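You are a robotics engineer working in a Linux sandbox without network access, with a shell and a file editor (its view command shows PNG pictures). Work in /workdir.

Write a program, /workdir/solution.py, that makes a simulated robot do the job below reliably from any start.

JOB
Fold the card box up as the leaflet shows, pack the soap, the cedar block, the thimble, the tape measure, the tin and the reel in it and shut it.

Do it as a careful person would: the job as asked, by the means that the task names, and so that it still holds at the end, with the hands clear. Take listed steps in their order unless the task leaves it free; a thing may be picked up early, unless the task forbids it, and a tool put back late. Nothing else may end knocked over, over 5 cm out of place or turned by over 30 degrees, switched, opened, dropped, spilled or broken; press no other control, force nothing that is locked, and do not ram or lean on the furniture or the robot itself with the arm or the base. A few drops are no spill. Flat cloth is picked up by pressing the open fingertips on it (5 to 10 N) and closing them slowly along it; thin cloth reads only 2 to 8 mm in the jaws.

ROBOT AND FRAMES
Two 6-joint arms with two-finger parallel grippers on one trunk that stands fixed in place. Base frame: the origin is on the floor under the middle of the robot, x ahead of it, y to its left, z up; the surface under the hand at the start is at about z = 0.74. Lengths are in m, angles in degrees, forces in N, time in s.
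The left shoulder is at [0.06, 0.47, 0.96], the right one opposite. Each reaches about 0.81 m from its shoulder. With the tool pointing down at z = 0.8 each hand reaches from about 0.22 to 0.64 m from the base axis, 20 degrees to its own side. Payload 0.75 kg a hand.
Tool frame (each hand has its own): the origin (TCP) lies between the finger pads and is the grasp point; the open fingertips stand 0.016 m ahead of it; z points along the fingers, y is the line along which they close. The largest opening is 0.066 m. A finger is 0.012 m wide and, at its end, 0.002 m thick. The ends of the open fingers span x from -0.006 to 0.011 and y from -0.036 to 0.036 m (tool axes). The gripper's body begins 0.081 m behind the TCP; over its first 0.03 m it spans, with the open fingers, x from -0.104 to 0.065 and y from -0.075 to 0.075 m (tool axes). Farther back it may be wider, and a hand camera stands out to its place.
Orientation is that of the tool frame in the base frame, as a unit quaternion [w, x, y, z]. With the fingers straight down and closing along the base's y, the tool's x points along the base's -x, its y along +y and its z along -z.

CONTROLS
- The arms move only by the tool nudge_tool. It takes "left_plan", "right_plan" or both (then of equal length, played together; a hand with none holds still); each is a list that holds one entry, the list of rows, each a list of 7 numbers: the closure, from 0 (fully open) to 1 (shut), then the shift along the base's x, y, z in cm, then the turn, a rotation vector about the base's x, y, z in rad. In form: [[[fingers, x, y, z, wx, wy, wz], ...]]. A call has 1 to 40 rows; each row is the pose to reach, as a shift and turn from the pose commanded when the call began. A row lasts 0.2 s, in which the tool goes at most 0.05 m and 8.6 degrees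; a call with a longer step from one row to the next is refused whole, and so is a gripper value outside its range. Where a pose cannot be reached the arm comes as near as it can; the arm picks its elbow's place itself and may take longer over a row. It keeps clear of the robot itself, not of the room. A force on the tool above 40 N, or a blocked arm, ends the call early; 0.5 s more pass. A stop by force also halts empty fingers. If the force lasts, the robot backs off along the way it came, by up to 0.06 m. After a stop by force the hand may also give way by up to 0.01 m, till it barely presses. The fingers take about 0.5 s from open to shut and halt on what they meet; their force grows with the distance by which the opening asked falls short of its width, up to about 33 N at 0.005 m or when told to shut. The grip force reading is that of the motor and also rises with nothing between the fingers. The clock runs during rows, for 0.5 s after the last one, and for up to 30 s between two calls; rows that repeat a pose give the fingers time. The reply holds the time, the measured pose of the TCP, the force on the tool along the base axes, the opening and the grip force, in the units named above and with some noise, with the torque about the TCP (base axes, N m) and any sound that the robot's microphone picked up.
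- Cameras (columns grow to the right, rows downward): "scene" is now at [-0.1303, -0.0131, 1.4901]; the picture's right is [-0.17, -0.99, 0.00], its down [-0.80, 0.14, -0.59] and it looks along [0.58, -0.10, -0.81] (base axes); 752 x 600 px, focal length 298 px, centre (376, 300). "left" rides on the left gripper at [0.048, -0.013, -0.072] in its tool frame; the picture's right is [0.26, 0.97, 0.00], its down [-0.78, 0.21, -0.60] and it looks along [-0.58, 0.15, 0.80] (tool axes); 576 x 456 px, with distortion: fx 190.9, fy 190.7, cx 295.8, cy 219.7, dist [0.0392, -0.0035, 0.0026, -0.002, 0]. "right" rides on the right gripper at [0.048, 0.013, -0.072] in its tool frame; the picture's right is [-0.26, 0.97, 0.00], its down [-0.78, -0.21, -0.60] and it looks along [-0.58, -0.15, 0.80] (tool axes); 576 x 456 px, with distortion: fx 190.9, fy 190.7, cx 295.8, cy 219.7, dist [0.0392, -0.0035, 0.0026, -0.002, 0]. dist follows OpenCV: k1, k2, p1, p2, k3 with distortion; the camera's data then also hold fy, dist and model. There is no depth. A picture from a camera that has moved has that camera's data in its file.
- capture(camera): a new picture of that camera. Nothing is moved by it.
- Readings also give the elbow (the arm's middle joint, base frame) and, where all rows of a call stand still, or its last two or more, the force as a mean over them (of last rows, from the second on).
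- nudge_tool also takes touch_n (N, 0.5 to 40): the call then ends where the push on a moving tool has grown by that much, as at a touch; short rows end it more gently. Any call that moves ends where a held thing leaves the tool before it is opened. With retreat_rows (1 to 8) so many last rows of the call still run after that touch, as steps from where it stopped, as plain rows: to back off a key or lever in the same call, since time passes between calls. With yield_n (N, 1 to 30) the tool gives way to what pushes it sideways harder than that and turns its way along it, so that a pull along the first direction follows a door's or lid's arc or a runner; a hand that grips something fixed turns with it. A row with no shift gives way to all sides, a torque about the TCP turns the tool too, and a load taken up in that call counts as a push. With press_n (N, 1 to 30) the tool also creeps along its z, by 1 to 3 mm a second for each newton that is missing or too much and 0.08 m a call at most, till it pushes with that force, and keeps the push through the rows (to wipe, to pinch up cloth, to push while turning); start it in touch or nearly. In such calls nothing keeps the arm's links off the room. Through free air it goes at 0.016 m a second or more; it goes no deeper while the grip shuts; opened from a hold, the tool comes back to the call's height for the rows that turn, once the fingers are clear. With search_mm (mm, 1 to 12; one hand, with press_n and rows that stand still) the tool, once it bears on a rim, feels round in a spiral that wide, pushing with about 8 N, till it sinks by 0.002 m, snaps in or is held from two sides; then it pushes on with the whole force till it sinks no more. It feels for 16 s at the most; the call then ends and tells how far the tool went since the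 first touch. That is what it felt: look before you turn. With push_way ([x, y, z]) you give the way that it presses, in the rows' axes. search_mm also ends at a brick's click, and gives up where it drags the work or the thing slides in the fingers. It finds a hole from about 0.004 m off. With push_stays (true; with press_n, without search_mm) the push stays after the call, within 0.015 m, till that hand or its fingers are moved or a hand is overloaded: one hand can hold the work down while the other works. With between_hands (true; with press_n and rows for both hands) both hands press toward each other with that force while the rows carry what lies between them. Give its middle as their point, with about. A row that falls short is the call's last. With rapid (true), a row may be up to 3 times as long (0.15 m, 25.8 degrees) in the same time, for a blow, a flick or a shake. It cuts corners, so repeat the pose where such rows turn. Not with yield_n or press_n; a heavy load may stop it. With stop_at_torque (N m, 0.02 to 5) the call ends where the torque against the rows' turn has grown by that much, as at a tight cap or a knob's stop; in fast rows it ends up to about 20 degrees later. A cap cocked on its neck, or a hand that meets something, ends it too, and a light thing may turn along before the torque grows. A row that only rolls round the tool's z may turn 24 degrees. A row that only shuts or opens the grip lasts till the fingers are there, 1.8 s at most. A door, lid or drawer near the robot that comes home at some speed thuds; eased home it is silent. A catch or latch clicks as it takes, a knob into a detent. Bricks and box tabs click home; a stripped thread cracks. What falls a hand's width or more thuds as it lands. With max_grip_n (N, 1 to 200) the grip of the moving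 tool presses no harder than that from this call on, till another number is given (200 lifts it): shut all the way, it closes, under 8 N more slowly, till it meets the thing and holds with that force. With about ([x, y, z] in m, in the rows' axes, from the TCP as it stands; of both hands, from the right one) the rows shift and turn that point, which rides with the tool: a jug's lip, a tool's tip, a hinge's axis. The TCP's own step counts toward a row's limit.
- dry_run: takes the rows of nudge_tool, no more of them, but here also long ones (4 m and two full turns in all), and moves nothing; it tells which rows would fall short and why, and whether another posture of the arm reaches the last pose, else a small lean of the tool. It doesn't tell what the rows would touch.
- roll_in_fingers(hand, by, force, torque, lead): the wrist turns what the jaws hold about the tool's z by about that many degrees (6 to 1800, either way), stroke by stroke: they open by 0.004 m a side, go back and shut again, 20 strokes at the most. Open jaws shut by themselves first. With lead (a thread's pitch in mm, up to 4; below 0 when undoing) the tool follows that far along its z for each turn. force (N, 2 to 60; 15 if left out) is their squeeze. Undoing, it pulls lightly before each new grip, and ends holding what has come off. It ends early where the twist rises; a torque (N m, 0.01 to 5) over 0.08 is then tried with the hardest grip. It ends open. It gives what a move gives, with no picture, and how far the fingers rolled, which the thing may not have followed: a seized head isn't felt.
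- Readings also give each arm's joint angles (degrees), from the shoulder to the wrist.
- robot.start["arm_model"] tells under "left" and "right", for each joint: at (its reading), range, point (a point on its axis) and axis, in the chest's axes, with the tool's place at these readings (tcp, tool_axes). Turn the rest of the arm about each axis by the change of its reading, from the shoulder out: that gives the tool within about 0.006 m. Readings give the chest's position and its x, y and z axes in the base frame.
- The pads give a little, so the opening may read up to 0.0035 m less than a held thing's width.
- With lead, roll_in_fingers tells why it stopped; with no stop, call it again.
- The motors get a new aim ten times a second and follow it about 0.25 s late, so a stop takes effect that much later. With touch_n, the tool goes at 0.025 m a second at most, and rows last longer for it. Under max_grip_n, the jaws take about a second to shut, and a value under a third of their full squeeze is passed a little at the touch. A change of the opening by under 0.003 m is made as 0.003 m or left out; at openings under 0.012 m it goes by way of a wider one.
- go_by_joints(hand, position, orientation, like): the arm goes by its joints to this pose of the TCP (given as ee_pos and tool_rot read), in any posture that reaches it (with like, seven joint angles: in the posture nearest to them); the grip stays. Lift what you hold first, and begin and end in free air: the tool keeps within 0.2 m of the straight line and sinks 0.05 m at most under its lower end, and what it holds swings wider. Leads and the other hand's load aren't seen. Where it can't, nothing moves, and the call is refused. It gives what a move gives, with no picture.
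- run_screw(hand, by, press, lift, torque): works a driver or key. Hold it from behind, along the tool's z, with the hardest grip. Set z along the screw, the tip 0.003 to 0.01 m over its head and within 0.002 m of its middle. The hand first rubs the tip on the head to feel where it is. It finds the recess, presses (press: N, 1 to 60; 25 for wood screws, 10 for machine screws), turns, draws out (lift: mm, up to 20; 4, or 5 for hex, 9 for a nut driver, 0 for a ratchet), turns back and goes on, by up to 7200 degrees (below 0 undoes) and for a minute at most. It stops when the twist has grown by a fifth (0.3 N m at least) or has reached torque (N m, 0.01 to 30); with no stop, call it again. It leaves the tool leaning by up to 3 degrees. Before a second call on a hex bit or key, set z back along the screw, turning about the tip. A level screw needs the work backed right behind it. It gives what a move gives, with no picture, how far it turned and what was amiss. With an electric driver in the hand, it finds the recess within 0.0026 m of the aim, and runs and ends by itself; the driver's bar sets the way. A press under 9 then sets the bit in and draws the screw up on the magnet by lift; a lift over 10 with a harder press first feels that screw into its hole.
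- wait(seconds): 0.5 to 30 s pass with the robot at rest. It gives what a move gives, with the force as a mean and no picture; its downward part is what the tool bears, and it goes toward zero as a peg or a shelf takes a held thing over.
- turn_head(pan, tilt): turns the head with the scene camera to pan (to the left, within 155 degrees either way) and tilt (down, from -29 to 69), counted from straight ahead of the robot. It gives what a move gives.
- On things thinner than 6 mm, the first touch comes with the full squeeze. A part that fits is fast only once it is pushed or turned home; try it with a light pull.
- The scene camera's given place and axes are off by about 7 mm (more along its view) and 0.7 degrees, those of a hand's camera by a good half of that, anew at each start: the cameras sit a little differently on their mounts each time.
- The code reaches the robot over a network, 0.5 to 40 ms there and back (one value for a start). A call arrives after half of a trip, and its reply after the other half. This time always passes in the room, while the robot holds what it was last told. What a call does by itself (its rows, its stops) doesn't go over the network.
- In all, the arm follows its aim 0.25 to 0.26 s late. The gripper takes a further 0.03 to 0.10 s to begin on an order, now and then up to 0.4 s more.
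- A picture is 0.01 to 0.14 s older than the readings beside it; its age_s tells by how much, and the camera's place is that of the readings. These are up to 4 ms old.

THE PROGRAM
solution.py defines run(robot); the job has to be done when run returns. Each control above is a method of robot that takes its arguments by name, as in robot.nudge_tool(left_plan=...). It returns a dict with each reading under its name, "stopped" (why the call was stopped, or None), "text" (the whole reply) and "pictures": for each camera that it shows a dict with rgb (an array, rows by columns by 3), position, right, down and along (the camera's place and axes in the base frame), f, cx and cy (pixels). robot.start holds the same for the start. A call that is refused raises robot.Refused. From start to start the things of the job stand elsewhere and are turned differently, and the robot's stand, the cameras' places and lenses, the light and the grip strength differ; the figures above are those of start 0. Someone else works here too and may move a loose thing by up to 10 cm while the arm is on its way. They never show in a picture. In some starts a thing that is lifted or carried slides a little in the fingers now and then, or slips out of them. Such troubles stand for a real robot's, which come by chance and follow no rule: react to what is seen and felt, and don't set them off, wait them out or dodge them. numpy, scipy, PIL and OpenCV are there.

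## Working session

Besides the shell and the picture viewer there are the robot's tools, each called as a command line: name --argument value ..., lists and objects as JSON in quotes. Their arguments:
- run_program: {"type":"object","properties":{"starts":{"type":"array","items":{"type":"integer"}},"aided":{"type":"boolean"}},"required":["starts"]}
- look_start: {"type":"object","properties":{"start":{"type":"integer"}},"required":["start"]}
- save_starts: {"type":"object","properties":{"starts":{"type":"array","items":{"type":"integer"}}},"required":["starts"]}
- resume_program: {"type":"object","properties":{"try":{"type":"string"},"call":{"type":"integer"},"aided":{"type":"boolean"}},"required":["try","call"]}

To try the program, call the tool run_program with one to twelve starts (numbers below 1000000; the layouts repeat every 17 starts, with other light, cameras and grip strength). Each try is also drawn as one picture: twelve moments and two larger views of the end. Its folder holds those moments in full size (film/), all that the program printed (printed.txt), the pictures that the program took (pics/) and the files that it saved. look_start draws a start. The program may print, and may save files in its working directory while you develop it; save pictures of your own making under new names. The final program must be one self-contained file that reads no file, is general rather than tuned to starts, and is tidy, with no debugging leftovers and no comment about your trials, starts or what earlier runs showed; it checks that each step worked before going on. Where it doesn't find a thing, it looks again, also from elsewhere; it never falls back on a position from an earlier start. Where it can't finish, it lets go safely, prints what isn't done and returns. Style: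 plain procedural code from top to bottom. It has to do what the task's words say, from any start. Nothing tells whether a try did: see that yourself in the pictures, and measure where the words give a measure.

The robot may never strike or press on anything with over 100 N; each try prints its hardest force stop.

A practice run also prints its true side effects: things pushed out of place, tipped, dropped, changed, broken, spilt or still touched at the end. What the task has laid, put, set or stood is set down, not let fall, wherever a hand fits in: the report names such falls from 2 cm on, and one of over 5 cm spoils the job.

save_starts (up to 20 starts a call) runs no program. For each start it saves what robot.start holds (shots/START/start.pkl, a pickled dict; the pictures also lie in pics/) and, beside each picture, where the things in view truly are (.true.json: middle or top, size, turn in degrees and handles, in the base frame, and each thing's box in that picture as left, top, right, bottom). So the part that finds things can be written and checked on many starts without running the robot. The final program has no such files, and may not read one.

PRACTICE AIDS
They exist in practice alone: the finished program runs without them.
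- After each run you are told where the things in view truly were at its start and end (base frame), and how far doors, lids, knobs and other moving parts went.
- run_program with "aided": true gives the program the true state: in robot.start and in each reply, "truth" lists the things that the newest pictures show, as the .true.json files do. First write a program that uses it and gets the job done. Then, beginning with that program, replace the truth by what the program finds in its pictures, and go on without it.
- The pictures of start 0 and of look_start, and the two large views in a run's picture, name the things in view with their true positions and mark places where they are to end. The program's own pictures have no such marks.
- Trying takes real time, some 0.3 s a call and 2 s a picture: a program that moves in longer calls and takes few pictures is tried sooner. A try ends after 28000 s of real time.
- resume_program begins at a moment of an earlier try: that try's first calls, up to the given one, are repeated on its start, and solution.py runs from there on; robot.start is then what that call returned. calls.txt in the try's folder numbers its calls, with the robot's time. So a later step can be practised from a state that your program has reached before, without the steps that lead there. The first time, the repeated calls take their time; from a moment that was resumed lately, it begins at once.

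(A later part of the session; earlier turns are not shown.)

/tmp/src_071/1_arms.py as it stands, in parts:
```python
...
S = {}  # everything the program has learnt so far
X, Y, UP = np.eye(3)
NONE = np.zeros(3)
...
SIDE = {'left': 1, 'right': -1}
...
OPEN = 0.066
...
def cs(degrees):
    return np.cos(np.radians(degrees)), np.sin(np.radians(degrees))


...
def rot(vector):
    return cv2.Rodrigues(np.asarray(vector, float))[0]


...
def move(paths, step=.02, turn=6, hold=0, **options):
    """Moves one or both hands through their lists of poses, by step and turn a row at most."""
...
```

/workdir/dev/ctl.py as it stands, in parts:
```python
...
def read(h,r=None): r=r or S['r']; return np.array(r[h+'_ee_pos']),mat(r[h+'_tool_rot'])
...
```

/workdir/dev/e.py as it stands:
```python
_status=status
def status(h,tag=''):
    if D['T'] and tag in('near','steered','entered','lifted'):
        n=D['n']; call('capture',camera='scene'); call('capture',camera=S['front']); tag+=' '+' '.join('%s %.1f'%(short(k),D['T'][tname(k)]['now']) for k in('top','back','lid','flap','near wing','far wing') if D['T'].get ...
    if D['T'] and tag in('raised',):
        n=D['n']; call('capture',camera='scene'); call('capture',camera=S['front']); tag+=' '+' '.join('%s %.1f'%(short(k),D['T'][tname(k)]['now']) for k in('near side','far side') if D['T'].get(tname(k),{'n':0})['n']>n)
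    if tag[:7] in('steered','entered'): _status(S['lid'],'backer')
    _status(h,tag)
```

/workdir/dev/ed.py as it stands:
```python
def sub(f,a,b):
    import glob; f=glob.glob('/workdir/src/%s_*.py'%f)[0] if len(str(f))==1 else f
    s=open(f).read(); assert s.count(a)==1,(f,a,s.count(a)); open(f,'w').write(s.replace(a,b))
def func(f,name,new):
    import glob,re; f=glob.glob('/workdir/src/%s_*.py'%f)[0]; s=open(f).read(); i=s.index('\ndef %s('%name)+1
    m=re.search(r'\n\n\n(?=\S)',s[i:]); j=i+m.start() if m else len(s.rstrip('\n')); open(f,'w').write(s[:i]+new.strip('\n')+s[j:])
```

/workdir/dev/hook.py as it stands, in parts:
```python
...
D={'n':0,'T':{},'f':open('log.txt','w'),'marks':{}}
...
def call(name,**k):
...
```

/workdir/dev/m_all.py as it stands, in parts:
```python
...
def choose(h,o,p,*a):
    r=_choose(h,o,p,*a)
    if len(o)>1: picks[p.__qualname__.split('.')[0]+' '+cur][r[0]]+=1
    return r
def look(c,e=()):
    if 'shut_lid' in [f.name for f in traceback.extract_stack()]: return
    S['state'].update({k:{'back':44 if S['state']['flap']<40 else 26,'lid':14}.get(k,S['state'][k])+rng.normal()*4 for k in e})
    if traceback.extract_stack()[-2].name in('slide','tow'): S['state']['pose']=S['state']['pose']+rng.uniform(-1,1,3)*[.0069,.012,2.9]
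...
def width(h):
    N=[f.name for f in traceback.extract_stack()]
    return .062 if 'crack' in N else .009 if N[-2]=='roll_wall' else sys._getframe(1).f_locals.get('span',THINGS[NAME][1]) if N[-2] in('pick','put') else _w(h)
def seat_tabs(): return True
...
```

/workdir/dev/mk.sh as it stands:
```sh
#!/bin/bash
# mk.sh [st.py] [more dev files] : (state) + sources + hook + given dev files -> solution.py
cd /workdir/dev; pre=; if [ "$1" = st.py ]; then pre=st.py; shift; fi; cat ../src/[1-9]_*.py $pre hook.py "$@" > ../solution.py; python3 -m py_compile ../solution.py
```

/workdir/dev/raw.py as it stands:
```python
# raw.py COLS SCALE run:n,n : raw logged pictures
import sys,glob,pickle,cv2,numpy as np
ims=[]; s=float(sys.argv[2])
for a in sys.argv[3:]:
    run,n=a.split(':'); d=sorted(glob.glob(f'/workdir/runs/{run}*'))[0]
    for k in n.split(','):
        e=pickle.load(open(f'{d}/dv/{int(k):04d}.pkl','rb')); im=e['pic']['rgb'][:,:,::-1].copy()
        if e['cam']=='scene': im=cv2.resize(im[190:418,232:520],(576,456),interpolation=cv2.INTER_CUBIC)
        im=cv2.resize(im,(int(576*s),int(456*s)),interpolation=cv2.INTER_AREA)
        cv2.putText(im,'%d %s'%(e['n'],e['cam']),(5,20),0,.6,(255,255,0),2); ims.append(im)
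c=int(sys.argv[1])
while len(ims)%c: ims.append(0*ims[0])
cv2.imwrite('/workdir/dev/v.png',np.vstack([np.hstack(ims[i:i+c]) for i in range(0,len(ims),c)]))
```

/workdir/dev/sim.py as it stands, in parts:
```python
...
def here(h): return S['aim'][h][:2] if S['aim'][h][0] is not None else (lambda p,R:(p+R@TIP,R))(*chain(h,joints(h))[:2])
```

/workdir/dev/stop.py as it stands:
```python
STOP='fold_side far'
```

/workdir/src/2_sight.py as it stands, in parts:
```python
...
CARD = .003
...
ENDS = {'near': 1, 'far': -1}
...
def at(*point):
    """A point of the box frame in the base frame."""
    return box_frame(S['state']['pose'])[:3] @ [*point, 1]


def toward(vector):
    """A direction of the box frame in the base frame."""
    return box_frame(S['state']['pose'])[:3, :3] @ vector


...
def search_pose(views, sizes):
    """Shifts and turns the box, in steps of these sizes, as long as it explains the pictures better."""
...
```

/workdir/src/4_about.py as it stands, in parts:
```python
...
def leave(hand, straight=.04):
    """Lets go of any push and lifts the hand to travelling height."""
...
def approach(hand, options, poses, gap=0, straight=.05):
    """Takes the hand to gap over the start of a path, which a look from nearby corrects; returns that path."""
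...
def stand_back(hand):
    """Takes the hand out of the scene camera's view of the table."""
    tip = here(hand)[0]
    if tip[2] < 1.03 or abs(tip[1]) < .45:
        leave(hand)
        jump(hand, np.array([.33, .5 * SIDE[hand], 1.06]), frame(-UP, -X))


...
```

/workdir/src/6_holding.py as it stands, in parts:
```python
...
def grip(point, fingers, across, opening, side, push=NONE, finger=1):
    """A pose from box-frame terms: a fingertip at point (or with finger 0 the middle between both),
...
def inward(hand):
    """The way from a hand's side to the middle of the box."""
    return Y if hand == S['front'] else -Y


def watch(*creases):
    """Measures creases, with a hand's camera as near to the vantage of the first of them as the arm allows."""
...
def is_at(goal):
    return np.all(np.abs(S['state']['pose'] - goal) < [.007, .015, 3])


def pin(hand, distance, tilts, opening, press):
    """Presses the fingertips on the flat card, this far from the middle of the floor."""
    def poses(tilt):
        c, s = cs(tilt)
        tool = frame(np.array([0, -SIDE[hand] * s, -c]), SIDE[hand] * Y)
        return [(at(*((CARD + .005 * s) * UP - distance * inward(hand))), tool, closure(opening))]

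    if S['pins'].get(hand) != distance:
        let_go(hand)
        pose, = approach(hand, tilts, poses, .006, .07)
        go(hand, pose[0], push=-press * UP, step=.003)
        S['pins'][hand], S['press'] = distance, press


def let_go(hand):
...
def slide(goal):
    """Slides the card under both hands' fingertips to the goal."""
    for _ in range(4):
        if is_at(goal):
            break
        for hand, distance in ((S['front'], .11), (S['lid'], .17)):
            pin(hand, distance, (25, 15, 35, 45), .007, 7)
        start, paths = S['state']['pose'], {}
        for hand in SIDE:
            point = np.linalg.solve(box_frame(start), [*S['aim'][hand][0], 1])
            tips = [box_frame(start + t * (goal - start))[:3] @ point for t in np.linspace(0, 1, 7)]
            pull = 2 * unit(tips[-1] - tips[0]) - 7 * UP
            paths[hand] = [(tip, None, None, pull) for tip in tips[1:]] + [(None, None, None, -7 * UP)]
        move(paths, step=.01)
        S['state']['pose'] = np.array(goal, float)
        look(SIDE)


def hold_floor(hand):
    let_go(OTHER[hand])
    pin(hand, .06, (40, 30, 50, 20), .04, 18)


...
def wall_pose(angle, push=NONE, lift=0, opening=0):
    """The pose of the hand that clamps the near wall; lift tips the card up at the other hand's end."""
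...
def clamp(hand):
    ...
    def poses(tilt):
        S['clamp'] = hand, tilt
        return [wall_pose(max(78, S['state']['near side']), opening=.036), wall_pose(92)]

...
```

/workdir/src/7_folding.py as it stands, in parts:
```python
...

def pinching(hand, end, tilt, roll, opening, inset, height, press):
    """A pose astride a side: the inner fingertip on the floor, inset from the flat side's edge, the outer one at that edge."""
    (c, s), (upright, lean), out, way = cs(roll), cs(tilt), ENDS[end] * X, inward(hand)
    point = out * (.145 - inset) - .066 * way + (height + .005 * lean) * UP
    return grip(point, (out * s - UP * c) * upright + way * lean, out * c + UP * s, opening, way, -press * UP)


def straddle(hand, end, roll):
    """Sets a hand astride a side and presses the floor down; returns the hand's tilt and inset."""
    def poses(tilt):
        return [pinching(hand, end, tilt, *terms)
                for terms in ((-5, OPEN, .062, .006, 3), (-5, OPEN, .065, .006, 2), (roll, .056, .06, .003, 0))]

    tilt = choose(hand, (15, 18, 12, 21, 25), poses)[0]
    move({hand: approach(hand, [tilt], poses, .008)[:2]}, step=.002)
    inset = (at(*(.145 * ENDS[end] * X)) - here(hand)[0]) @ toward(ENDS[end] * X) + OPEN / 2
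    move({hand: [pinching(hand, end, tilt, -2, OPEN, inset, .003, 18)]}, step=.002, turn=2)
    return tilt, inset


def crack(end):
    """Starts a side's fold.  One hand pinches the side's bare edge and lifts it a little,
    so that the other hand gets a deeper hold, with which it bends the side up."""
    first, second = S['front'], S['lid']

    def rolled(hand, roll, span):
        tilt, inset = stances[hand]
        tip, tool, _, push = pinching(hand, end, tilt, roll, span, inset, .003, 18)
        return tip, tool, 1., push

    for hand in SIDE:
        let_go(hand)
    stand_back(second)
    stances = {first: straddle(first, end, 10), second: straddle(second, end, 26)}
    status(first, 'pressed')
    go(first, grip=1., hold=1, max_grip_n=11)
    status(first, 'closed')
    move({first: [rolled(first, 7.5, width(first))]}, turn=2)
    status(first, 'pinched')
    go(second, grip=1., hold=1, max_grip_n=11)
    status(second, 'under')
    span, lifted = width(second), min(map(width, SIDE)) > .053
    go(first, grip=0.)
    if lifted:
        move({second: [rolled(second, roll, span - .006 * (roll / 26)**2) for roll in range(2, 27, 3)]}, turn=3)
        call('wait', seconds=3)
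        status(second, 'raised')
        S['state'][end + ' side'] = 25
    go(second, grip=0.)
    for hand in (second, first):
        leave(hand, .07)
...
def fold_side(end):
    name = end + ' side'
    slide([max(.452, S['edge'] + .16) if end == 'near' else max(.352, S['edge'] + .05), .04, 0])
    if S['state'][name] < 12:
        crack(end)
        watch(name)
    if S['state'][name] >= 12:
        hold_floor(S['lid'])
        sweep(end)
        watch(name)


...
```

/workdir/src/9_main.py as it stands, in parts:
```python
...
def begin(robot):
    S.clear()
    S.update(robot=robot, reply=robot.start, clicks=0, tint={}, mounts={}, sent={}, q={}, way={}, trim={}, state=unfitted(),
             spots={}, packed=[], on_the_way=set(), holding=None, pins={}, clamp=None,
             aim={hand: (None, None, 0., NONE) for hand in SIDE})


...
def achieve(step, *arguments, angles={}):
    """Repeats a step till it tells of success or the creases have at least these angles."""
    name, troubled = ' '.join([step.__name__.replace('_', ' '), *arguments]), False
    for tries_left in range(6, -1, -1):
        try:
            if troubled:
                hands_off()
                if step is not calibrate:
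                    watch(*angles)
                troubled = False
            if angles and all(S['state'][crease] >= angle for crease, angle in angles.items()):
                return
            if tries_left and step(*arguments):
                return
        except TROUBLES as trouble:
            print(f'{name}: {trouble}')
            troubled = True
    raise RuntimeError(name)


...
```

```bash
cd /workdir; cat runs/084*/log.txt | grep -v "chose" | cut -c1-480 | head -50
```

```text
212 304s look r 0.94 0.464 0.044 -2.7 err -6 4 -0.7 | 
220 314s look l 0.93 0.464 0.042 -2.4 err -6 2 -0.4 | 
227 320s look lr 0.70 0.357 0.039 -0.3 err -26 -0 0.7 | 
234 331s look r 0.92 0.369 0.039 -0.4 err -12 1 0.6 | 
244 342s look l 0.92 0.375 0.040 -0.7 err -5 1 0.3 | 
252 349s    pressed r tip [-110.4  -66.4    3.6] err [ 0.4 -1.4  0.5] F [-4.  3. 10.] w 0.066 f 1.0
254 354s    closed r tip [-113.4  -72.1    3.2] err [-2.6 -7.1  0. ] F [-3.  1.  9.] w 0.0 f 12.8
256 356s    pinched r tip [-92.4 -77.    3.5] err [ -8.6 -11.   -0.8] F [-9.  3.  9.] w 0.0 f 13.3
257 362s    under l tip [-110.9   69.6    2.4] err [ 3.8  3.6 -0.8] F [ 0.  0. 13.] w 0.0623 f 9.3
257 362s    other r tip [-91.3 -77.2   3.4] err [ -7.4 -11.2  -0.9] F [-6.  2. 10.] w 0.0 f 13.2
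258 364s    ! right hand out of reach, approached as far as the arm can: row 1 (row 1: the arm can't take that pose from this posture; short by 0.0 m and 4.0 degrees)
259 365s PRINT fold side far: a hand fell short of its way
271 385s look r 0.81 0.360 0.024 10.1 err -3 6 -0.9 | fS -5(0)
275 388s look r 0.90 0.359 0.024 11.1 err -4 6 0.1 | 
281 397s look l 0.93 0.358 0.019 10.8 err -5 2 -0.2 | 
287 401s look lr 0.72 0.354 0.036 3.9 err -5 3 -0.1 | 
291 403s look lr 0.71 0.352 0.038 1.9 err -6 2 -0.1 | 
298 414s look r 0.90 0.353 0.038 1.7 err -6 1 -0.3 | 
306 424s look l 0.94 0.354 0.039 1.9 err -5 2 -0.1 | 
314 431s    pressed r tip [-109.8  -66.5    1.9] err [ 4.7 -1.6 -1.3] F [-2.  1. 11.] w 0.066 f 0.1
316 436s    closed r tip [-114.5  -66.9    2.9] err [-0.1 -2.  -0.3] F [-4.  4. 11.] w 0.0513 f 9.0
318 438s    pinched r tip [-104.3  -68.1    5.6] err [ 3.6 -2.1 -2.1] F [-3.  3. 11.] w 0.0329 f 0.0
319 444s    under l tip [-111.5   68.9    2.3] err [ 1.4  2.9 -0.8] F [-3. -4. 13.] w 0.0626 f 8.3
319 444s    other r tip [-94.1 -66.7   3.1] err [13.8 -0.7 -4.6] F [ 4. -1. 15.] w 0.0 f 25.9
327 460s look r 0.90 0.349 0.038 2.7 err -5 5 -0.3 | fS -1(1)
332 467s look r 0.92 0.348 0.035 2.8 err -6 2 -0.2 | 
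339 475s look l 0.94 0.349 0.036 3.0 err -5 3 0.0 | 
347 482s    pressed r tip [-110.1  -66.1    2. ] err [ 4.3 -1.1 -1.1] F [-1.  4. 11.] w 0.066 f 0.1
349 489s    closed r tip [-113.7  -67.5    2.7] err [ 0.7 -2.5 -0.4] F [-5.  3.  9.] w 0.0504 f 8.9
351 490s    pinched r tip [-105.4  -68.9    5.5] err [ 1.4 -2.9 -2.1] F [-4.  3.  9.] w 0.0338 f 0.1
352 496s    under l tip [-112.2   67.5    2.6] err [ 1.6  1.5 -0.5] F [-2. -3. 12.] w 0.0605 f 8.9
352 496s    other r tip [-93.7 -68.3   3.3] err [13.1 -2.3 -4.3] F [ 3. -1. 14.] w 0.0 f 2.2
360 511s look r 0.96 0.342 0.030 4.7 err -4 2 -0.3 | fS -0(1)
364 514s look r 0.95 0.341 0.032 4.9 err -5 4 -0.1 | 
370 524s look l 0.91 0.341 0.029 4.8 err -6 2 -0.2 | 
376 529s look lr 0.79 0.350 0.037 2.8 err -6 3 -0.2 | 
```

```bash
cd /workdir; python3 dev/raw.py 3 0.9 084_start6:252,254,314,316,318,347
```

```text
(no output)
```

View /workdir/dev/v.png

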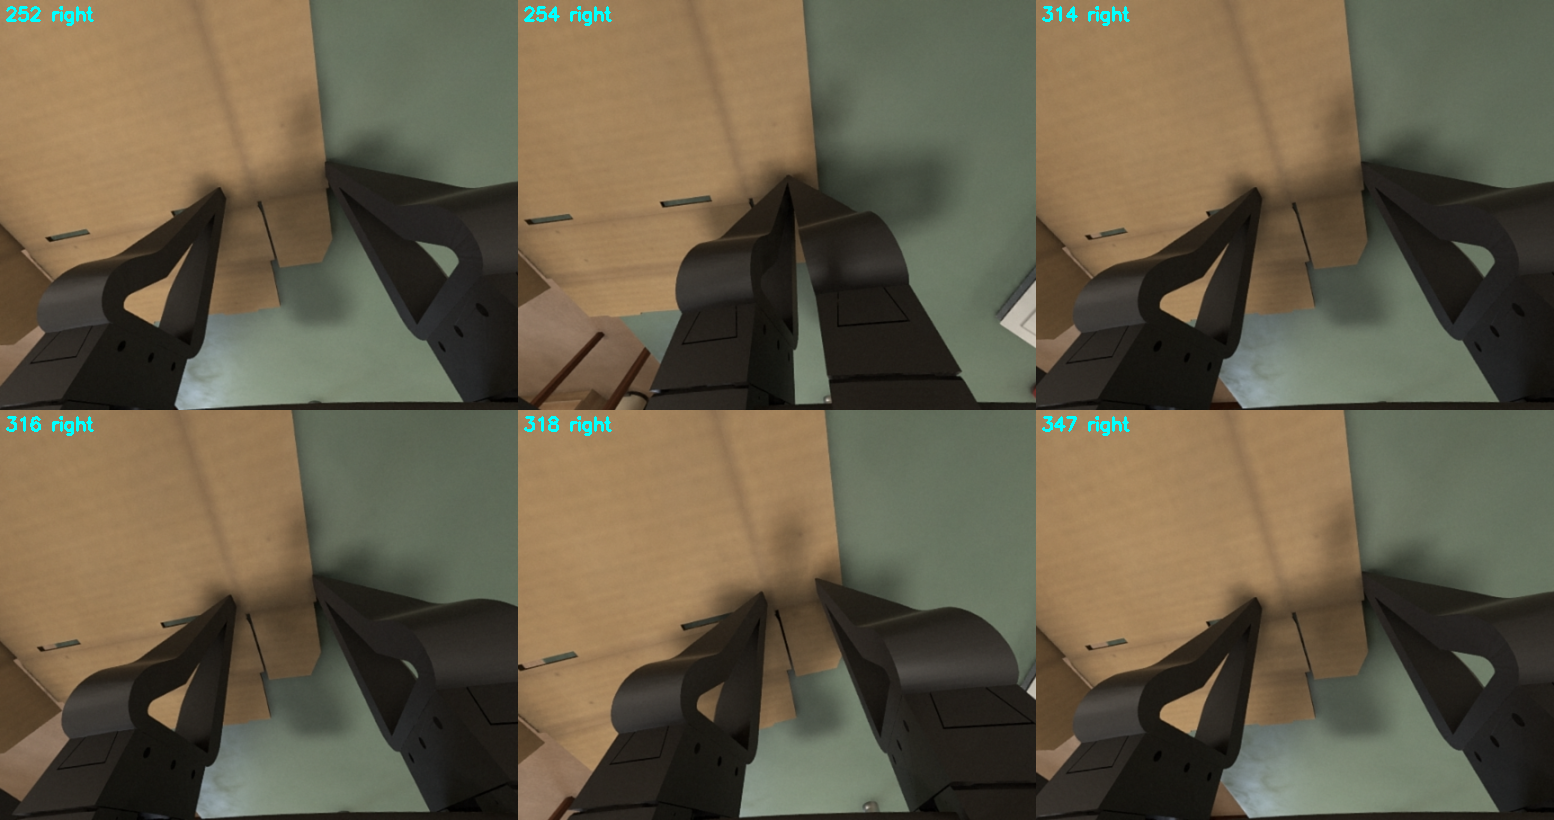

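```bash
cd /workdir; cat src/2_sight.py | sed -n '1,400p'
```

```text
# ---------------------------------------------------------------- the box's shape

CARD = .003
# panel: its parent, a point of its crease, the way in which it leaves the crease when flat
CREASES = {'front': ('floor', (0, -.0815), (0, -1)), 'top': ('front', (0, -.1295), (0, -1)),
           'inner': ('top', (0, -.1365), (0, -1)), 'back': ('floor', (0, .0815), (0, 1)),
           'lid': ('back', (0, .1297), (0, 1)), 'flap': ('lid', (0, .2828), (0, 1))}
SHAPES = {name: [(-a, y0), (a, y0), (b, y1), (-b, y1)] for name, (a, y0, b, y1) in {
    'floor': (.0965, -.0815, .0965, .0815), 'front': (.0965, -.0815, .0965, -.1295),
    'top': (.0965, -.1295, .0935, -.1365), 'inner': (.0935, -.1365, .090, -.1845),
    'back': (.0965, .0815, .0965, .1297), 'lid': (.0917, .1297, .0917, .2828),
    'flap': (.086, .2828, .075, .322)}.items()}
ENDS = {'near': 1, 'far': -1}
for end, sign in ENDS.items():
    for part, parent, point, way, corners in (
            ('side', 'floor', (.0965, 0), (sign, 0), [(.0965, -.0785), (.145, -.0785), (.145, .0785), (.0965, .0785)]),
            ('front ear', end + ' side', (.12, -.0785), (0, -1),
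             [(.0995, -.0785), (.0995, -.1365), (.130, -.1365), (.1415, -.120), (.143, -.0785)]),
            ('back ear', end + ' side', (.12, .0785), (0, 1),
             [(.0995, .0785), (.0995, .1325), (.131, .1325), (.142, .116), (.143, .0785)]),
            ('wing', 'lid', (.0917, .2), (sign, 0),
             [(.0917, .133), (.118, .153), (.1317, .178), (.1317, .258), (.0917, .275)])):
        CREASES[f'{end} {part}'] = parent, (sign * point[0], point[1]), way
        SHAPES[f'{end} {part}'] = [(sign * x, y) for x, y in corners]
CORNERS = np.array([[(x, y, CARD / 2, 1) for x, y in (shape + shape[-1:])[:5]] for shape in SHAPES.values()])
SPACING = .006


def rim_points():
    """Points along all panel edges: panel number, flat place and outward direction."""
    found = []
    for number, corners in enumerate(CORNERS):
        for a, b in zip(corners, np.roll(corners, -1, 0)):
            count = int(np.linalg.norm(b - a) / SPACING)
            for t in (np.arange(count) + .5) / max(count, 1):
                out = unit([a[1] - b[1], b[0] - a[0], 0, 0])
                found.append((number, a + t * (b - a), out * np.sign(out @ (a - corners.mean(0)))))
    return [np.array(column) for column in zip(*found)]


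def crease_twist(point, way):
    twist = np.zeros((4, 4))
    twist[2, :2], twist[:2, 2] = way, np.negative(way)
    twist[:3, 3] = -twist[:3, :3] @ [*point, CARD / 2]
    return twist


RIM_PANEL, RIM_POINT, RIM_OUT = rim_points()
TWISTS = {name: crease_twist(point, way) for name, (_, point, way) in CREASES.items()}


def box_frame(pose):
    """pose: x, y toward the front hand's side, and turn in degrees."""
    (c, s), m = cs(pose[2]), SIDE[S['front']]
    return np.array([[-c, s, 0, pose[0]], [-m * s, -m * c, 0, m * pose[1]], [0, 0, 1, TABLE], [0, 0, 0, 1]])


def at(*point):
    """A point of the box frame in the base frame."""
    return box_frame(S['state']['pose'])[:3] @ [*point, 1]


def toward(vector):
    """A direction of the box frame in the base frame."""
    return box_frame(S['state']['pose'])[:3, :3] @ vector


def hinge(name, angle):
    c, s = cs(angle)
    return np.eye(4) + s * TWISTS[name] + (1 - c) * TWISTS[name] @ TWISTS[name]


def placements(state):
    """For each panel the matrix from flat coordinates to the base frame."""
    placed = {'floor': box_frame(state['pose'])}
    for name, (parent, _, _) in CREASES.items():
        placed[name] = placed[parent] @ hinge(name, state[name])
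    return np.array([placed[name] for name in SHAPES])


def panel(name, angles):
    """Axes and origin of a panel's flat coordinates in the box frame, with some angles changed."""
    matrix = np.eye(4)
    while name != 'floor':
        matrix = hinge(name, angles.get(name, S['state'][name])) @ matrix
        name = CREASES[name][0]
    return matrix[:3, :3], matrix[:3, 3]


# ---------------------------------------------------------------- pictures

CARD_TINT = np.array([.305, -.155])  # log red/green and log blue/green, beyond the table's


def table_tint(tints):
    """The camera's colour cast, from the pair of peaks that table and card make."""
    counts, reds, blues = np.histogram2d(*tints.reshape(-1, 2).T, 100, [[-.5, .5], [-.7, .3]])
    counts = cv2.GaussianBlur(counts, (0, 0), 1.5)
    pairs = counts * np.sqrt(np.roll(counts, -np.round(100 * CARD_TINT).astype(int), (0, 1)))
    i, j = np.unravel_index(pairs.argmax(), pairs.shape)
    return np.array([reds[i], blues[j]]) + .005


def take(name):
    """A picture in three channels: log brightness, warmth (table 0, card 1), greyness (table 0, grey 1)."""
    picture = call('capture', camera=name)['pictures'][name]
    red, green, blue = cv2.split(np.log(cv2.GaussianBlur(picture['rgb'].astype(np.float32), (0, 0), .8) + 4))
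    tints = np.dstack([red - green, blue - green])
    if name not in S['tint']:
        S['tint'][name] = table_tint(tints[green > 4])
    mix = np.column_stack([CARD_TINT / (CARD_TINT @ CARD_TINT), [2.4, 4.7]])
    image = np.dstack([(red + green) / 2, (tints - S['tint'][name]) @ mix]).astype(np.float32)
    axes = Rotation.from_matrix(np.column_stack([picture[k] for k in ('right', 'down', 'along')])).as_matrix()
    view = {'name': name, 'image': image, 'place': np.array(picture['position']), 'axes': axes,
            'focal': np.array([picture['f'], picture.get('fy', picture['f'])]),
            'centre': np.array([picture['cx'], picture['cy']]) - .5, 'dist': picture.get('dist', np.zeros(5))}
    if name in SIDE:
        tcp, tool = reading(name)
        place = S['mounts'].setdefault(name, tool.T @ (view['place'] - tcp))
        view.update(joints=joints(name), place=place, axes=tool.T @ axes)
    return view


def shifted(place, axes, error):
    return place + error[:3], rot(error[3:]) @ axes


def camera(view, state):
    name = view['name']
    place, axes = shifted(view['place'], view['axes'], state[name + ' mount'])
    if name not in SIDE:
        return place, axes
    tcp, tool = chain(name, view['joints'] + state[name])[:2]
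    return tcp + tool @ place, tool @ axes


def project(view, points, place, axes):
    seen = (points - place) @ axes
    depth = np.maximum(seen[..., 2], .002)
    x, y = seen[..., 0] / depth, seen[..., 1] / depth
    k1, k2, p1, p2, _ = view['dist']
    r2 = np.minimum(x * x + y * y, 5)
    gain = 1 + k1 * r2 + k2 * r2 * r2
    bent = [x * gain + 2 * p1 * x * y + p2 * (r2 + 2 * x * x), y * gain + 2 * p2 * x * y + p1 * (r2 + 2 * y * y)]
    return np.stack(bent, -1) * view['focal'] + view['centre']


def sample(image, pixels):
    """The image at these pixels; outside the picture it reads dark grey."""
    values = cv2.remap(image, pixels.reshape(len(pixels), -1, 2).astype(np.float32), None, cv2.INTER_LINEAR,
                       borderValue=(3, 0, 1))
    return values.reshape(pixels.shape[:-1] + image.shape[2:])


def is_card(values):
    return values[..., 1] > .6


def is_table(values):
    return (np.abs(values[..., 1]) < .4) & (np.abs(values[..., 2]) < .45)


def cast(placed, origin, rays):
    """The first panel that each ray meets (-1 for none) and the multiple of the ray at which it does."""
    corners = np.einsum('pij,pkj->kpi', placed[:, :3], CORNERS) - origin
    normals = np.cross(corners[1] - corners[0], corners[2] - corners[1])
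    offsets = (normals * corners[0]).sum(1)[:, None]
    fences = np.cross(corners, np.roll(corners, -1, 0)) * np.sign(offsets)
    inside = (fences.astype(np.float32) @ rays.T.astype(np.float32)).min(0) >= -1e-9
    depths = np.where(inside, np.abs(offsets / (normals @ rays.T + 1e-15)), np.inf)
    return np.where(inside.any(0), depths.argmin(0), -1), depths.min(0)


def normals_in_picture(view, points, along, outward, eye):
    """Pixels of edge points, the edges' outward normals there, and pixels to a metre along them."""
    pixels = project(view, points, *eye)
    tangent = project(view, points + 1e-4 * along, *eye) - pixels + 1e-9
    normal = unit(tangent[:, ::-1] * [1, -1])
    normal *= np.sign(((project(view, points + 1e-4 * outward, *eye) - pixels) * normal).sum(1, keepdims=True))
    return pixels, normal, 1e4 * np.linalg.norm(tangent, axis=1)


def visible_edges(view, state):
    """The rim points at which the picture should show an edge; free ones have no card behind them."""
    placed, eye = placements(state), camera(view, state)
    matrices = placed[RIM_PANEL, :3]
    points, outward = np.einsum('nij,nj->ni', matrices, RIM_POINT), np.einsum('nij,nj->ni', matrices, RIM_OUT)
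    face, rays = matrices[:, :, 2], points - eye[0]
    distance, along = np.linalg.norm(rays, axis=1), np.cross(outward, face)
    lift = -CARD / 2 * np.sign((face * rays).sum(1) * (outward * rays).sum(1))[:, None]
    beyond = unit(np.cross(along, rays))
    beyond *= (np.sign((beyond * outward).sum(1)) * (.002 + 2 * distance / view['focal'][0]))[:, None]
    unhidden = cast(placed, eye[0], rays - .002 * outward)[1] > 1 - .004 / distance
    behind, depth = cast(placed, eye[0], rays + beyond)
    bent = np.abs((placed[behind, :3, 2] * face).sum(1)) < .9
    pixels, normal, scale = normals_in_picture(view, points + lift * face, along, outward, eye)
    shown = np.all((pixels > 4) & (pixels < np.array(view['image'].shape[1::-1]) - 5), 1)
    keep = shown & unhidden & (depth > 1 - .012 / distance) & (bent | (depth > 1 + .02 / distance)) & (distance > .05)
    edges = {'panel': RIM_PANEL, 'flat': RIM_POINT + lift * [0, 0, 1, 0], 'pixel': pixels, 'normal': normal,
             'length': scale * SPACING, 'free': behind < 0, 'distance': distance}
    return {key: value[keep] for key, value in edges.items()}


def profiles(image, pixels, normals, reach):
    offsets = np.arange(-reach, reach + .1, .5)
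    return offsets, sample(image, pixels[:, None] + offsets[:, None] * normals[:, None])


def edge_strength(view, edges, reach):
    """Along each edge's normal, how much the picture looks like that edge (0 to 1)."""
    offsets, values = profiles(view['image'], edges['pixel'], edges['normal'], reach + 3)
    slope = gaussian_filter1d(values, 1.6, axis=1, order=1)[:, 6:-6]
    inner, outer = values[:, :-12], values[:, 12:]
    backdrop = is_table(outer) | ((outer[..., 0] > 4.8) & ~is_card(outer))
    free = np.clip(-slope[..., 1] / .1, 0, None) * (is_card(inner) & backdrop)
    folded = np.abs(slope[..., 0]) / .05 * (is_card(inner) & is_card(outer))
    strength = np.where(edges['free'][:, None], np.maximum(free, .4 * folded), folded)
    return offsets[6:-6], strength / (1 + strength)


def peak(offsets, strength):
    """Offset of the best response in each row, nearer ones preferred, and that response."""
    rows = np.arange(len(strength))
    best = np.clip((strength * (1 - .3 * np.abs(offsets) / offsets[-1])).argmax(1), 1, len(offsets) - 2)
    a, b, c = (strength[rows, best + k] for k in (-1, 0, 1))
    return offsets[best] + np.clip(.25 * (c - a) / np.maximum(2 * b - a - c, 1e-4), -.5, .5), b


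def fit(misses, start, slack, softness):
    """Robust least squares for a vector that is expected within slack of zero."""
    x, base = start, misses(start)
    slopes = np.column_stack([(misses(start + .01 * d) - base) / .01 for d in np.diag(slack)])
    for _ in range(8):
        weight = .2 / (1 + ((base + slopes @ ((x - start) / slack)) / softness)**2)
        target = slopes @ (start / slack) - base
        x = slack * np.linalg.solve(slopes.T @ (weight[:, None] * slopes) + np.eye(len(x)), slopes.T @ (weight * target))
    return x


def refine(views, slack, reaches=(6, 4, 3)):
    """Moves the parts of the state named in slack till the box's edges lie on those in the pictures."""
    prior = dict(S['state'])
    slacks = [np.atleast_1d(v) for v in slack.values()] + [np.repeat([.0006, .003], 3)] * len(views)
    splits = np.cumsum([len(v) for v in slacks])[:-1]

    def unpack(x):
        parts = np.split(x, splits)
        changed = {key: prior[key] + part.reshape(np.shape(prior[key])) for key, part in zip(slack, parts)}
        return {**prior, **changed}, parts[len(slack):]

    def misses(x):
        state, wobbles = unpack(x)
        placed, result = placements(state), [np.zeros(0)]
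        for view, wobble, (number, flat, target, normal) in zip(views, wobbles, matches):
            points = np.einsum('nij,nj->ni', placed[number, :3], flat)
            result.append(((project(view, points, *shifted(*camera(view, state), wobble)) - target) * normal).sum(1))
        return np.concatenate(result)

    x = np.zeros(sum(map(len, slacks)))
    for reach in reaches:
        matches = []
        for view in views:
            edges = visible_edges(view, S['state'])
            if len(edges['free']):
                offset, strength = peak(*edge_strength(view, edges, reach))
                good = (strength > .3) & (edges['free'] | (reach < 8))
                target = edges['pixel'] + offset[:, None] * edges['normal']
                trust = np.where(edges['free'], 1, .5) / np.hypot(.6, .0007 * view['focal'][0] / edges['distance'])
                edges = edges['panel'][good], edges['flat'][good], target[good], (edges['normal'] * trust[:, None])[good]
            else:
                edges = edges['panel'], edges['flat'], edges['pixel'], edges['normal']
            matches.append(edges)
        x = fit(misses, x, np.concatenate(slacks), max(1, reach / 4))
        S['state'] = unpack(x)[0]


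def landmarks(view):
    """Rays to points around the box, with +1 where the picture shows card before the table and -1 for table."""
    eye = camera(view, S['state'])
    step = 3 if view['name'] == 'scene' else 5
    pixels = np.mgrid[2:view['image'].shape[1]:step, 2:view['image'].shape[0]:step].reshape(2, -1).T
    lens = np.vstack([np.column_stack([np.diag(view['focal']), view['centre']]), UP])
    flat = cv2.undistortPoints(pixels[:, None].astype(float), lens, np.array(view['dist'], float))[:, 0]
    rays = np.column_stack([flat, np.ones(len(flat))]) @ eye[1].T
    ground = eye[0] + rays * ((TABLE - eye[0][2]) / np.minimum(rays[:, 2], -1e-3))[:, None]
    values = view['image'][pixels[:, 1], pixels[:, 0]]
    votes = (is_card(values) & (ground[:, 0] > S['edge'] + .01)).astype(float) - is_table(values)
    keep = (votes != 0) & (ground[:, 0] < .75) & (np.abs(ground[:, 1]) < .45)
    return eye[0], rays[keep], votes[keep] * step**2


def agreement(views, state):
    """How well the box in this state explains the pictures, in pixels of matched edge."""
    total = 0
    for view in views:
        if 'marks' not in view:
            view['marks'] = landmarks(view)
        origin, rays, votes = view['marks']
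        total += votes[cast(placements(state), origin, rays)[0] >= 0].sum() / 8
        edges = visible_edges(view, state)
        if len(edges['free']):
            total += ((edge_strength(view, edges, 1.5)[1].max(1) - .25) * edges['length']).sum()
    return total


def search(views, changes, handicaps=0):
    """Makes that one of the changes to the state which explains the pictures best; returns its number."""
    best = np.argmax(np.array([agreement(views, {**S['state'], **change}) for change in changes]) - handicaps)
    S['state'].update(changes[best])
    return best


def search_pose(views, sizes):
    """Shifts and turns the box, in steps of these sizes, as long as it explains the pictures better."""
    for size in sizes:
        steps = np.diag([size, size, 250 * size])
        for _ in range(6):
            if not search(views, [{'pose': S['state']['pose'] + step} for step in (NONE, *steps, *-steps)]):
                break


def matched(views):
    """The share of the box's outline before the table that lies where the state puts it."""
    hits = total = 0
    for view in views:
        edges = visible_edges(view, S['state'])
        if len(edges['free']):
            values = profiles(view['image'], edges['pixel'], edges['normal'], 2.5)[1]
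            inner, outer = values[:, 0], values[:, -1]
            ground = edges['free'] & (is_table(inner) | is_table(outer))
            hits, total = hits + (ground & is_card(inner)).sum(), total + ground.sum()
    return (hits + 4) / (total + 5)


def finger_mount(views):
    """How a hand's camera really sits, from the edges of the open fingers in its pictures."""
    view, light = views[0], np.mean([np.exp(v['image'][..., 0] - 4) for v in views], 0)
    lines = []
    for s in (1, -1):
        heel, toe = np.array([-.0015, s * OPEN / 2, .016]), np.array([.0082, s * OPEN / 2, .016])
        inner, outer = np.array([-.353, s * .0964, -1]), np.array([.2085, s * .42, -1])
        for a, b, count in ((heel + .0015 * X, toe - .0015 * X, 8), (heel + .002 * inner, heel + .05 * inner, 20),
                            (toe + s * .0025 * Y + .002 * outer, toe + s * .0025 * Y + .03 * outer, 14)):
            lines += [(p, unit(b - a), unit(p - [.003, s * .037, 0])) for p in np.linspace(a, b, count)]
    points, along, outward = map(np.array, zip(*lines))
    error = np.zeros(6)
    for reach in (30, 20, 12, 8, 5, 3, 3):
        pixels, normals, _ = normals_in_picture(view, points, along, outward, shifted(view['place'], view['axes'], error))
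        offsets, values = profiles(light, pixels, normals, reach)
        offset, strength = peak(offsets, gaussian_filter1d(values, 1.6, axis=1, order=1))
        targets, trust = pixels + offset[:, None] * normals, 3 * normals * (strength > .02)[:, None]
        error = fit(lambda e: ((project(view, points, *shifted(view['place'], view['axes'], e)) - targets) * trust).sum(1),
                    error, np.repeat([.004, .005], 3), reach)
    return error


def look(hands, creases=()):
    """Brings the box's pose and these creases up to date, with the scene camera and these hands' cameras."""
    views = [take(name) for name in ('scene', *hands)]
    expected = {name: S['state'][name] for name in CREASES if name in creases}
    rounds = [[{name: angle} for angle in range(-16, 130, 4)] for name in expected] * min(2, len(expected))
    if 'back' in expected and 'lid' in expected:
        rounds.insert(0, [{'back': back, 'lid': lid} for back in range(0, 90, 8) for lid in range(2, 100, 8)])
    for sizes in ((), (.012, .006), (.04, .02, .01, .005)):
        search_pose(views, sizes)
        for changes in rounds:
            search(views, changes, [sum(1.5 * min(abs(change[name] - expected[name]), 60) for name in change) for change in changes])
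        refine(views, {'pose': [.005, .005, 2], **dict.fromkeys(expected, 5)}, (8, 5, 3))
        share = matched(views)
        if share > .7:
            break
    if share < .45:
        raise RuntimeError('the box is not as expected')
    return share
```

```bash
cd /workdir; cat > /tmp/e1.py <<'EOF'
exec(open('dev/ed.py').read())
sub(2,"""        search_pose(views, sizes)
        for changes""","""        search_pose(views, sizes)
        guess = S['state']['pose']
        for changes""")
sub(2,"        if share > .7:\n","        if share > .7 and np.linalg.norm((S['state']['pose'] - guess)[:2]) < .004:\n")
sub(6,"""        S['state']['pose'] = np.array(goal, float)
        look(SIDE)
""","""        front, lid = (here(hand)[0] - S['aim'][hand][0] for hand in (S['front'], S['lid']))
        lag = .6 * front + .4 * lid
        S['state']['pose'] = goal + np.array([lag[0], SIDE[S['front']] * lag[1], np.degrees((lid - front)[0] / .28)])
        look(SIDE)
""")
func(7,'straddle','''def inset_of(hand, end):
    """How far a hand's inner fingertip is from the edge of the flat side."""
    return (at(*(.145 * ENDS[end] * X)) - here(hand)[0]) @ toward(ENDS[end] * X) + width(hand) / 2


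def straddle(hand, end):
    """Sets a hand astride a side and presses the floor down; returns the hand's tilt."""
    def poses(tilt):
        return [pinching(hand, end, tilt, *terms)
                for terms in ((-5, OPEN, .06, .006, 3), (-5, OPEN, .065, .006, 2), (28, .056, .06, .003, 0))]

    tilt = choose(hand, (12, 9, 15, 18, 21, 25), poses)[0]
    move({hand: approach(hand, [tilt], poses, .008)[:2]}, step=.002)
    inset = inset_of(hand, end)
    move({hand: [pinching(hand, end, tilt, -2, OPEN, inset, .003, press) for press in (8, 21)]}, step=.002, turn=2)
    return tilt
''')
func(7,'crack','''def crack(end):
    """Starts a side's fold: both hands pinch its bare edge against their hold on the floor, and roll it up."""
    for hand in SIDE:
        let_go(hand)
    stand_back(S['lid'])
    tilts = {hand: straddle(hand, end) for hand in (S['front'], S['lid'])}
    move({hand: [(None, None, 1.)] for hand in SIDE}, hold=1, max_grip_n=9)
    paths = {}
    for hand, tilt in tilts.items():
        status(hand, 'closed')
        poses = (pinching(hand, end, tilt, roll, width(hand) - .005 * (roll / 28)**2, inset_of(hand, end), .003, 21)
                 for roll in range(1, 29, 3))
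        paths[hand] = [(tip, tool, 1., push) for tip, tool, _, push in poses]
    if max(map(width, SIDE)) > .05:
        move(paths, turn=3)
        call('wait', seconds=4)
        status(S['front'], 'rolled')
        status(S['lid'], 'raised')
        S['state'][end + ' side'] = 18 * (max(map(width, SIDE)) > .035)
    move({hand: [(None, None, .05, NONE)] for hand in SIDE})
    for hand in SIDE:
        leave(hand, .07)
''')
sub(7,"S['edge'] + .05), .04, 0])","S['edge'] + .05), .03, 0])")
sub(7,"if S['state'][name] < 12:","if S['state'][name] < 9:")
sub(7,"if S['state'][name] >= 12:","if S['state'][name] >= 9:")
EOF
python3 /tmp/e1.py; sed -i "s/return .062 if 'crack' in N/return .064 if 'crack' in N/" dev/m_all.py; for s in 6 7 8; do python3 dev/m_all.py $s 2>&1 | cut -c1-250 | grep -E "^[0-9]|strad|sweep|Error" | grep -v " ok "; done; python3 dev/rs.py 083_start6 'fold_side near'; cat > dev/t.py <<'EOF'
_crack=crack
def crack(end):
    D['k']=D.get('k',0)+1
    if D['k']>3: raise SystemExit
    _crack(end)
EOF
dev/mk.sh st.py e.py t.py stop.py
```

```text
1 far the left hand finds no way to reach its work ['fold_side', 'crack', 'straddle', 'choose', 'choose'] [0.355 0.037 2.159] 0.24900000000000005 0.6690000000000005
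14 far the left hand finds no way to reach its work ['fold_side', 'crack', 'straddle', 'choose', 'choose'] [0.351 0.039 2.646] 0.22500000000000003 0.6090000000000004
straddle near {12: 34}
sweep near {0: 16, 5: 1}
straddle far {12: 29, 15: 1}
sweep far {30: 4, 25: 6, 20: 3, 35: 1, 45: 1}
0 far the left hand finds no way to reach its work ['fold_side', 'crack', 'straddle', 'choose', 'choose'] [0.356 0.033 2.836] 0.24300000000000005 0.6420000000000003
13 far the left hand finds no way to reach its work ['fold_side', 'crack', 'straddle', 'choose', 'choose'] [0.349 0.033 2.846] 0.23700000000000004 0.6990000000000005
straddle near {12: 34}
sweep near {0: 15, 10: 1}
straddle far {12: 28, 21: 2}
sweep far {35: 1, 25: 10, 30: 3, 20: 1}
10 front a joint of the right arm is at its end ['fold_front', 'move', 'command'] [ 0.409  0.008 -1.604] 0.24000000000000005 0.6630000000000005
straddle near {12: 34}
sweep near {0: 16}
straddle far {12: 30, 15: 3, 18: 1}
sweep far {25: 6, 30: 6, 20: 2, 35: 2, 45: 1}
083_start6 208 ['calibrate', 'clear_table', 'fold_side near']
```

```bash
cd /workdir; cat > /tmp/e1.py <<'EOF'
exec(open('dev/ed.py').read())
func(7,'pinching','''def pinching(hand, end, tilt, roll, opening, inset, height, press):
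    """A pose astride a side: the inner fingertip on the floor, inset from the flat side's edge, the outer one at that edge."""
    (upright, lean), out, way = cs(tilt), ENDS[end] * X, inward(hand)
    turned = rot(np.radians(roll) * np.cross(out, UP)) @ rot(.1 * (end == 'far') * np.cross(way, X))
    point = out * (.145 - inset) - (.069 if end == 'far' else .066) * way + (height + .005 * lean) * UP
    return grip(point, turned @ (way * lean - UP * upright), turned @ out, opening, way, -press * UP)
''')
sub(7,"(28, .056, .06, .003, 0)","(25, .056, .06, .003, 0)")
sub(7,".005 * (roll / 28)**2",".004 * (roll / 25)**2")
sub(7,"range(1, 29, 3)","range(1, 26, 3)")
sub(7,"= 18 * (max(map(width, SIDE)) > .035)","= 15 * (max(map(width, SIDE)) > .035)")
sub(7,"""        crack(end)
        watch(name)
""","""        crack(end)
""")
EOF
python3 /tmp/e1.py; for s in 6 7 8 9; do python3 dev/m_all.py $s 2>&1 | cut -c1-250 | grep -E "^[0-9]|strad|sweep|Error" | grep -v " ok "; done; dev/mk.sh st.py e.py t.py stop.py
```

```text
3 soap not packed [] [ 0.405  0.01  -1.726] 0.25200000000000006 0.6540000000000004
9 far the left hand finds no way to reach its work ['fold_side', 'sweep', 'choose', 'choose'] [ 0.38   0.033 -2.879] 0.3240000000000001 0.7290000000000005
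straddle near {12: 34}
sweep near {0: 17}
straddle far {12: 32, 15: 1, 18: 1}
sweep far {25: 9, 35: 1, 30: 2, 20: 4}
3 front a joint of the right arm is at its end ['fold_front', 'move', 'command'] [0.41  0.011 0.734] 0.25200000000000006 0.6540000000000004
9 far the left hand finds no way to reach its work ['fold_side', 'sweep', 'choose', 'choose'] [ 0.373  0.022 -1.336] 0.3240000000000001 0.7290000000000005
straddle near {12: 34}
sweep near {0: 17}
straddle far {12: 30, 15: 4}
sweep far {25: 8, 20: 5, 35: 3}
9 far the right hand finds no way to reach its work ['fold_side', 'crack', 'straddle', 'choose', 'choose'] [0.379 0.033 2.852] 0.3240000000000001 0.7290000000000005
straddle near {12: 34}
sweep near {0: 17}
straddle far {12: 31, 15: 2}
sweep far {25: 8, 30: 6, 35: 1, 20: 1}
4 soap not packed [] [ 0.404 -0.    -2.374] 0.23700000000000004 0.6780000000000004
9 soap not packed [] [ 0.429 -0.01  -2.538] 0.3240000000000001 0.7290000000000005
straddle near {12: 34}
sweep near {10: 1, 0: 16}
straddle far {12: 29, 15: 4, 21: 1}
sweep far {25: 7, 30: 4, 20: 3, 40: 1, 35: 1, 15: 1}
```

```bash
cd /workdir; cat > /tmp/e1.py <<'EOF'
exec(open('dev/ed.py').read())
sub(7,"max(.352, S['edge'] + .05), .03, 0])","max(.352, S['edge'] + .04), .035, 0])")
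sub(6,"def pin(hand, distance, tilts, opening, press):\n    \"\"\"Presses the fingertips on the flat card, this far from the middle of the floor.\"\"\"","def pin(hand, x, distance, tilts, opening, press):\n    \"\"\"Presses the fingertips on the flat card, at this x and this far toward the hand's side.\"\"\"")
sub(6,"at(*((CARD + .005 * s) * UP - distance * inward(hand)))","at(*(x * X + (CARD + .005 * s) * UP - distance * inward(hand)))")
sub(6,"pin(hand, distance, (25, 15, 35, 45), .007, 7)","pin(hand, 0, distance, (25, 15, 35, 45), .007, 7)")
sub(6,"def hold_floor(hand):","def hold_floor(hand, x=0):")
sub(6,"pin(hand, .06, (40,","pin(hand, x, .055, (40,")
sub(7,"hold_floor(S['lid'])\n        sweep","hold_floor(S['lid'], .01 * ENDS[end])\n        sweep")
sub(6,"return np.all(np.abs(S['state']['pose'] - goal) < [.007, .015, 3])","return np.all(np.abs(S['state']['pose'] - goal) * (2 if S['troubles'] else 1) < [.007, .015, 3])")
sub(6,"opening=.036), wall_pose(92)]","opening=.036), wall_pose(80, lift=.025), wall_pose(92)]")
sub(9,"""    name, troubled = ' '.join([step.__name__.replace('_', ' '), *arguments]), False
""","""    name, troubled, S['troubles'] = ' '.join([step.__name__.replace('_', ' '), *arguments]), False, 0
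""")
sub(9,"            troubled = True\n","            troubled, S['troubles'] = True, S['troubles'] + 1\n")
sub(9,"holding=None, pins={}, clamp=None,\n","holding=None, pins={}, clamp=None, troubles=0,\n")
EOF
python3 /tmp/e1.py; for s in 6 7 8; do python3 dev/m_all.py $s 2>&1 | cut -c1-250 | grep -E "^[0-9]|clamp|Error" | grep -v " ok "; done; dev/mk.sh st.py e.py t.py stop.py
```

```text
3 soap not packed [] [ 0.405  0.01  -1.726] 0.25200000000000006 0.6540000000000004
clamp front {40: 13, 25: 2, 35: 2}
clamp lid {35: 14, 40: 3}
clamp tow {35: 17}
3 front a joint of the right arm is at its end ['fold_front', 'move', 'command'] [0.41  0.011 0.734] 0.25200000000000006 0.6540000000000004
clamp front {40: 14, 25: 3}
clamp lid {35: 16}
clamp tow {35: 16}
clamp front {40: 12, 30: 1, 25: 3, 35: 1}
clamp lid {35: 16, 40: 1}
clamp tow {35: 17}
```

resume_program --try "083_start6" --call 208 --aided true

```text
start 6: the program ran to its end; ended at 451 s after 106 calls; force stops 0; side effects: none; picture: runs/085_start6/film.png
truly, at the start (base frame, m): card box middle [0.452, -0.073, 0.741], turned 12.0 degrees; soap middle [0.428, 0.318, 0.75], turned 37.0 degrees; card box inside top [0.452, -0.071, 0.743], turned 12.0 degrees; cedar block middle [0.617, -0.493, 0.749], turned -94.0 degrees; thimble middle [0.487, -0.321, 0.751], turned 158.0 degrees; tape measure middle [0.703, -0.363, 0.748], turned 53.0 degrees; tin middle [0.392, 0.415, 0.749], turned 146.0 degrees; reel middle [0.343, 0.308, 0.752], turned -77.0 degrees; card box left lid wing middle [0.301, 0.109, 0.741], turned to 0.0 degrees (shut 90.0, open 0.0); card box lid middle [0.41, 0.129, 0.741], turned to 0.0 degrees (shut 90.0, open 0.0); card box left back ear middle [0.313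, 0.005, 0.741], turned to 0.0 degrees (shut 90.0, open 0.0); card box lid flap middle [0.391, 0.223, 0.741], turned to 0.0 degrees (shut 90.0, open 0.0); card box back wall middle [0.431, 0.03, 0.741], turned to -0.0 degrees (shut 90.0, open 0.0); card box left side middle [0.334, -0.098, 0.741], turned to 0.0 degrees (shut 90.0, open 0.0); card box left front ear middle [0.356, -0.203, 0.741], turned to -0.0 degrees (shut 90.0, open 0.0); card box right lid wing middle [0.518, 0.154, 0.741], turned to 0.0 degrees (shut 90.0, open 0.0)
truly, at the end (base frame, m): card box middle [0.356, -0.037, 0.742], turned 1.0 degrees; soap middle [0.476, 0.403, 0.75], turned 0.0 degrees; card box inside top [0.356, -0.036, 0.743], turned 1.0 degrees; cedar block middle [0.617, -0.493, 0.749], turned -94.0 degrees; thimble middle [0.483, -0.398, 0.751], turned 158.0 degrees; tape measure middle [0.703, -0.363, 0.748], turned 53.0 degrees; tin middle [0.392, 0.415, 0.749], turned 146.0 degrees; reel middle [0.569, 0.403, 0.752], turned -87.0 degrees; card box right back ear middle [0.475, 0.069, 0.742], turned to 1.1 degrees (shut 90.0, open 0.0); card box right front ear middle [0.478, -0.143, 0.742], turned to 0.0 degrees (shut 90.0, open 0.0); card box right side middle [0.477, -0.036, 0.742], turned to 0.0 degrees (shut 90.0, open 0.0); card box front wall middle [0.357, -0.143, 0.742], turned to 0.0 degrees (shut 90.0, open 0.0); card box back wall middle [0.355, 0.069, 0.742], turned to -0.0 degrees (shut 90.0, open 0.0); card box wall top middle [0.358, -0.17, 0.742], turned to 0.1 degrees (shut 90.0, open 0.0); card box inner wall middle [0.358, -0.197, 0.742], turned to -0.0 degrees (shut 90.0, open 0.0); card box right lid wing middle [0.464, 0.174, 0.742], turned to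 0.1 degrees (shut 90.0, open 0.0)
truly, parts that move: card box left lid wing turns from 90 (shut) to 0 (open) degrees: 0 at the start, 0 to 0 on the way, 0 at the end; card box lid turns from 90 (shut) to 0 (open) degrees: 0 at the start, -0.1 to 0 on the way, 0 at the end; card box left back ear turns from 90 (shut) to 0 (open) degrees: 0 at the start, -1 to 0 on the way, -1 at the end; card box lid flap turns from 90 (shut) to 0 (open) degrees: 0 at the start, 0 to 0 on the way, 0 at the end; card box back wall turns from 90 (shut) to 0 (open) degrees: -0 at the start, -0 to -0 on the way, -0 at the end; card box left side turns from 90 (shut) to 0 (open) degrees: 0 at the start, 0 to 81.1 on the way, 80.6 at the end; card box left front ear turns from 90 (shut) to 0 (open) degrees: -0 at the start, -1 to -0 on the way, -0.9 at the end; card box right lid wing turns from 90 (shut) to 0 (open) degrees: 0 at the start, 0 to 0.1 on the way, 0.1 at the end
```

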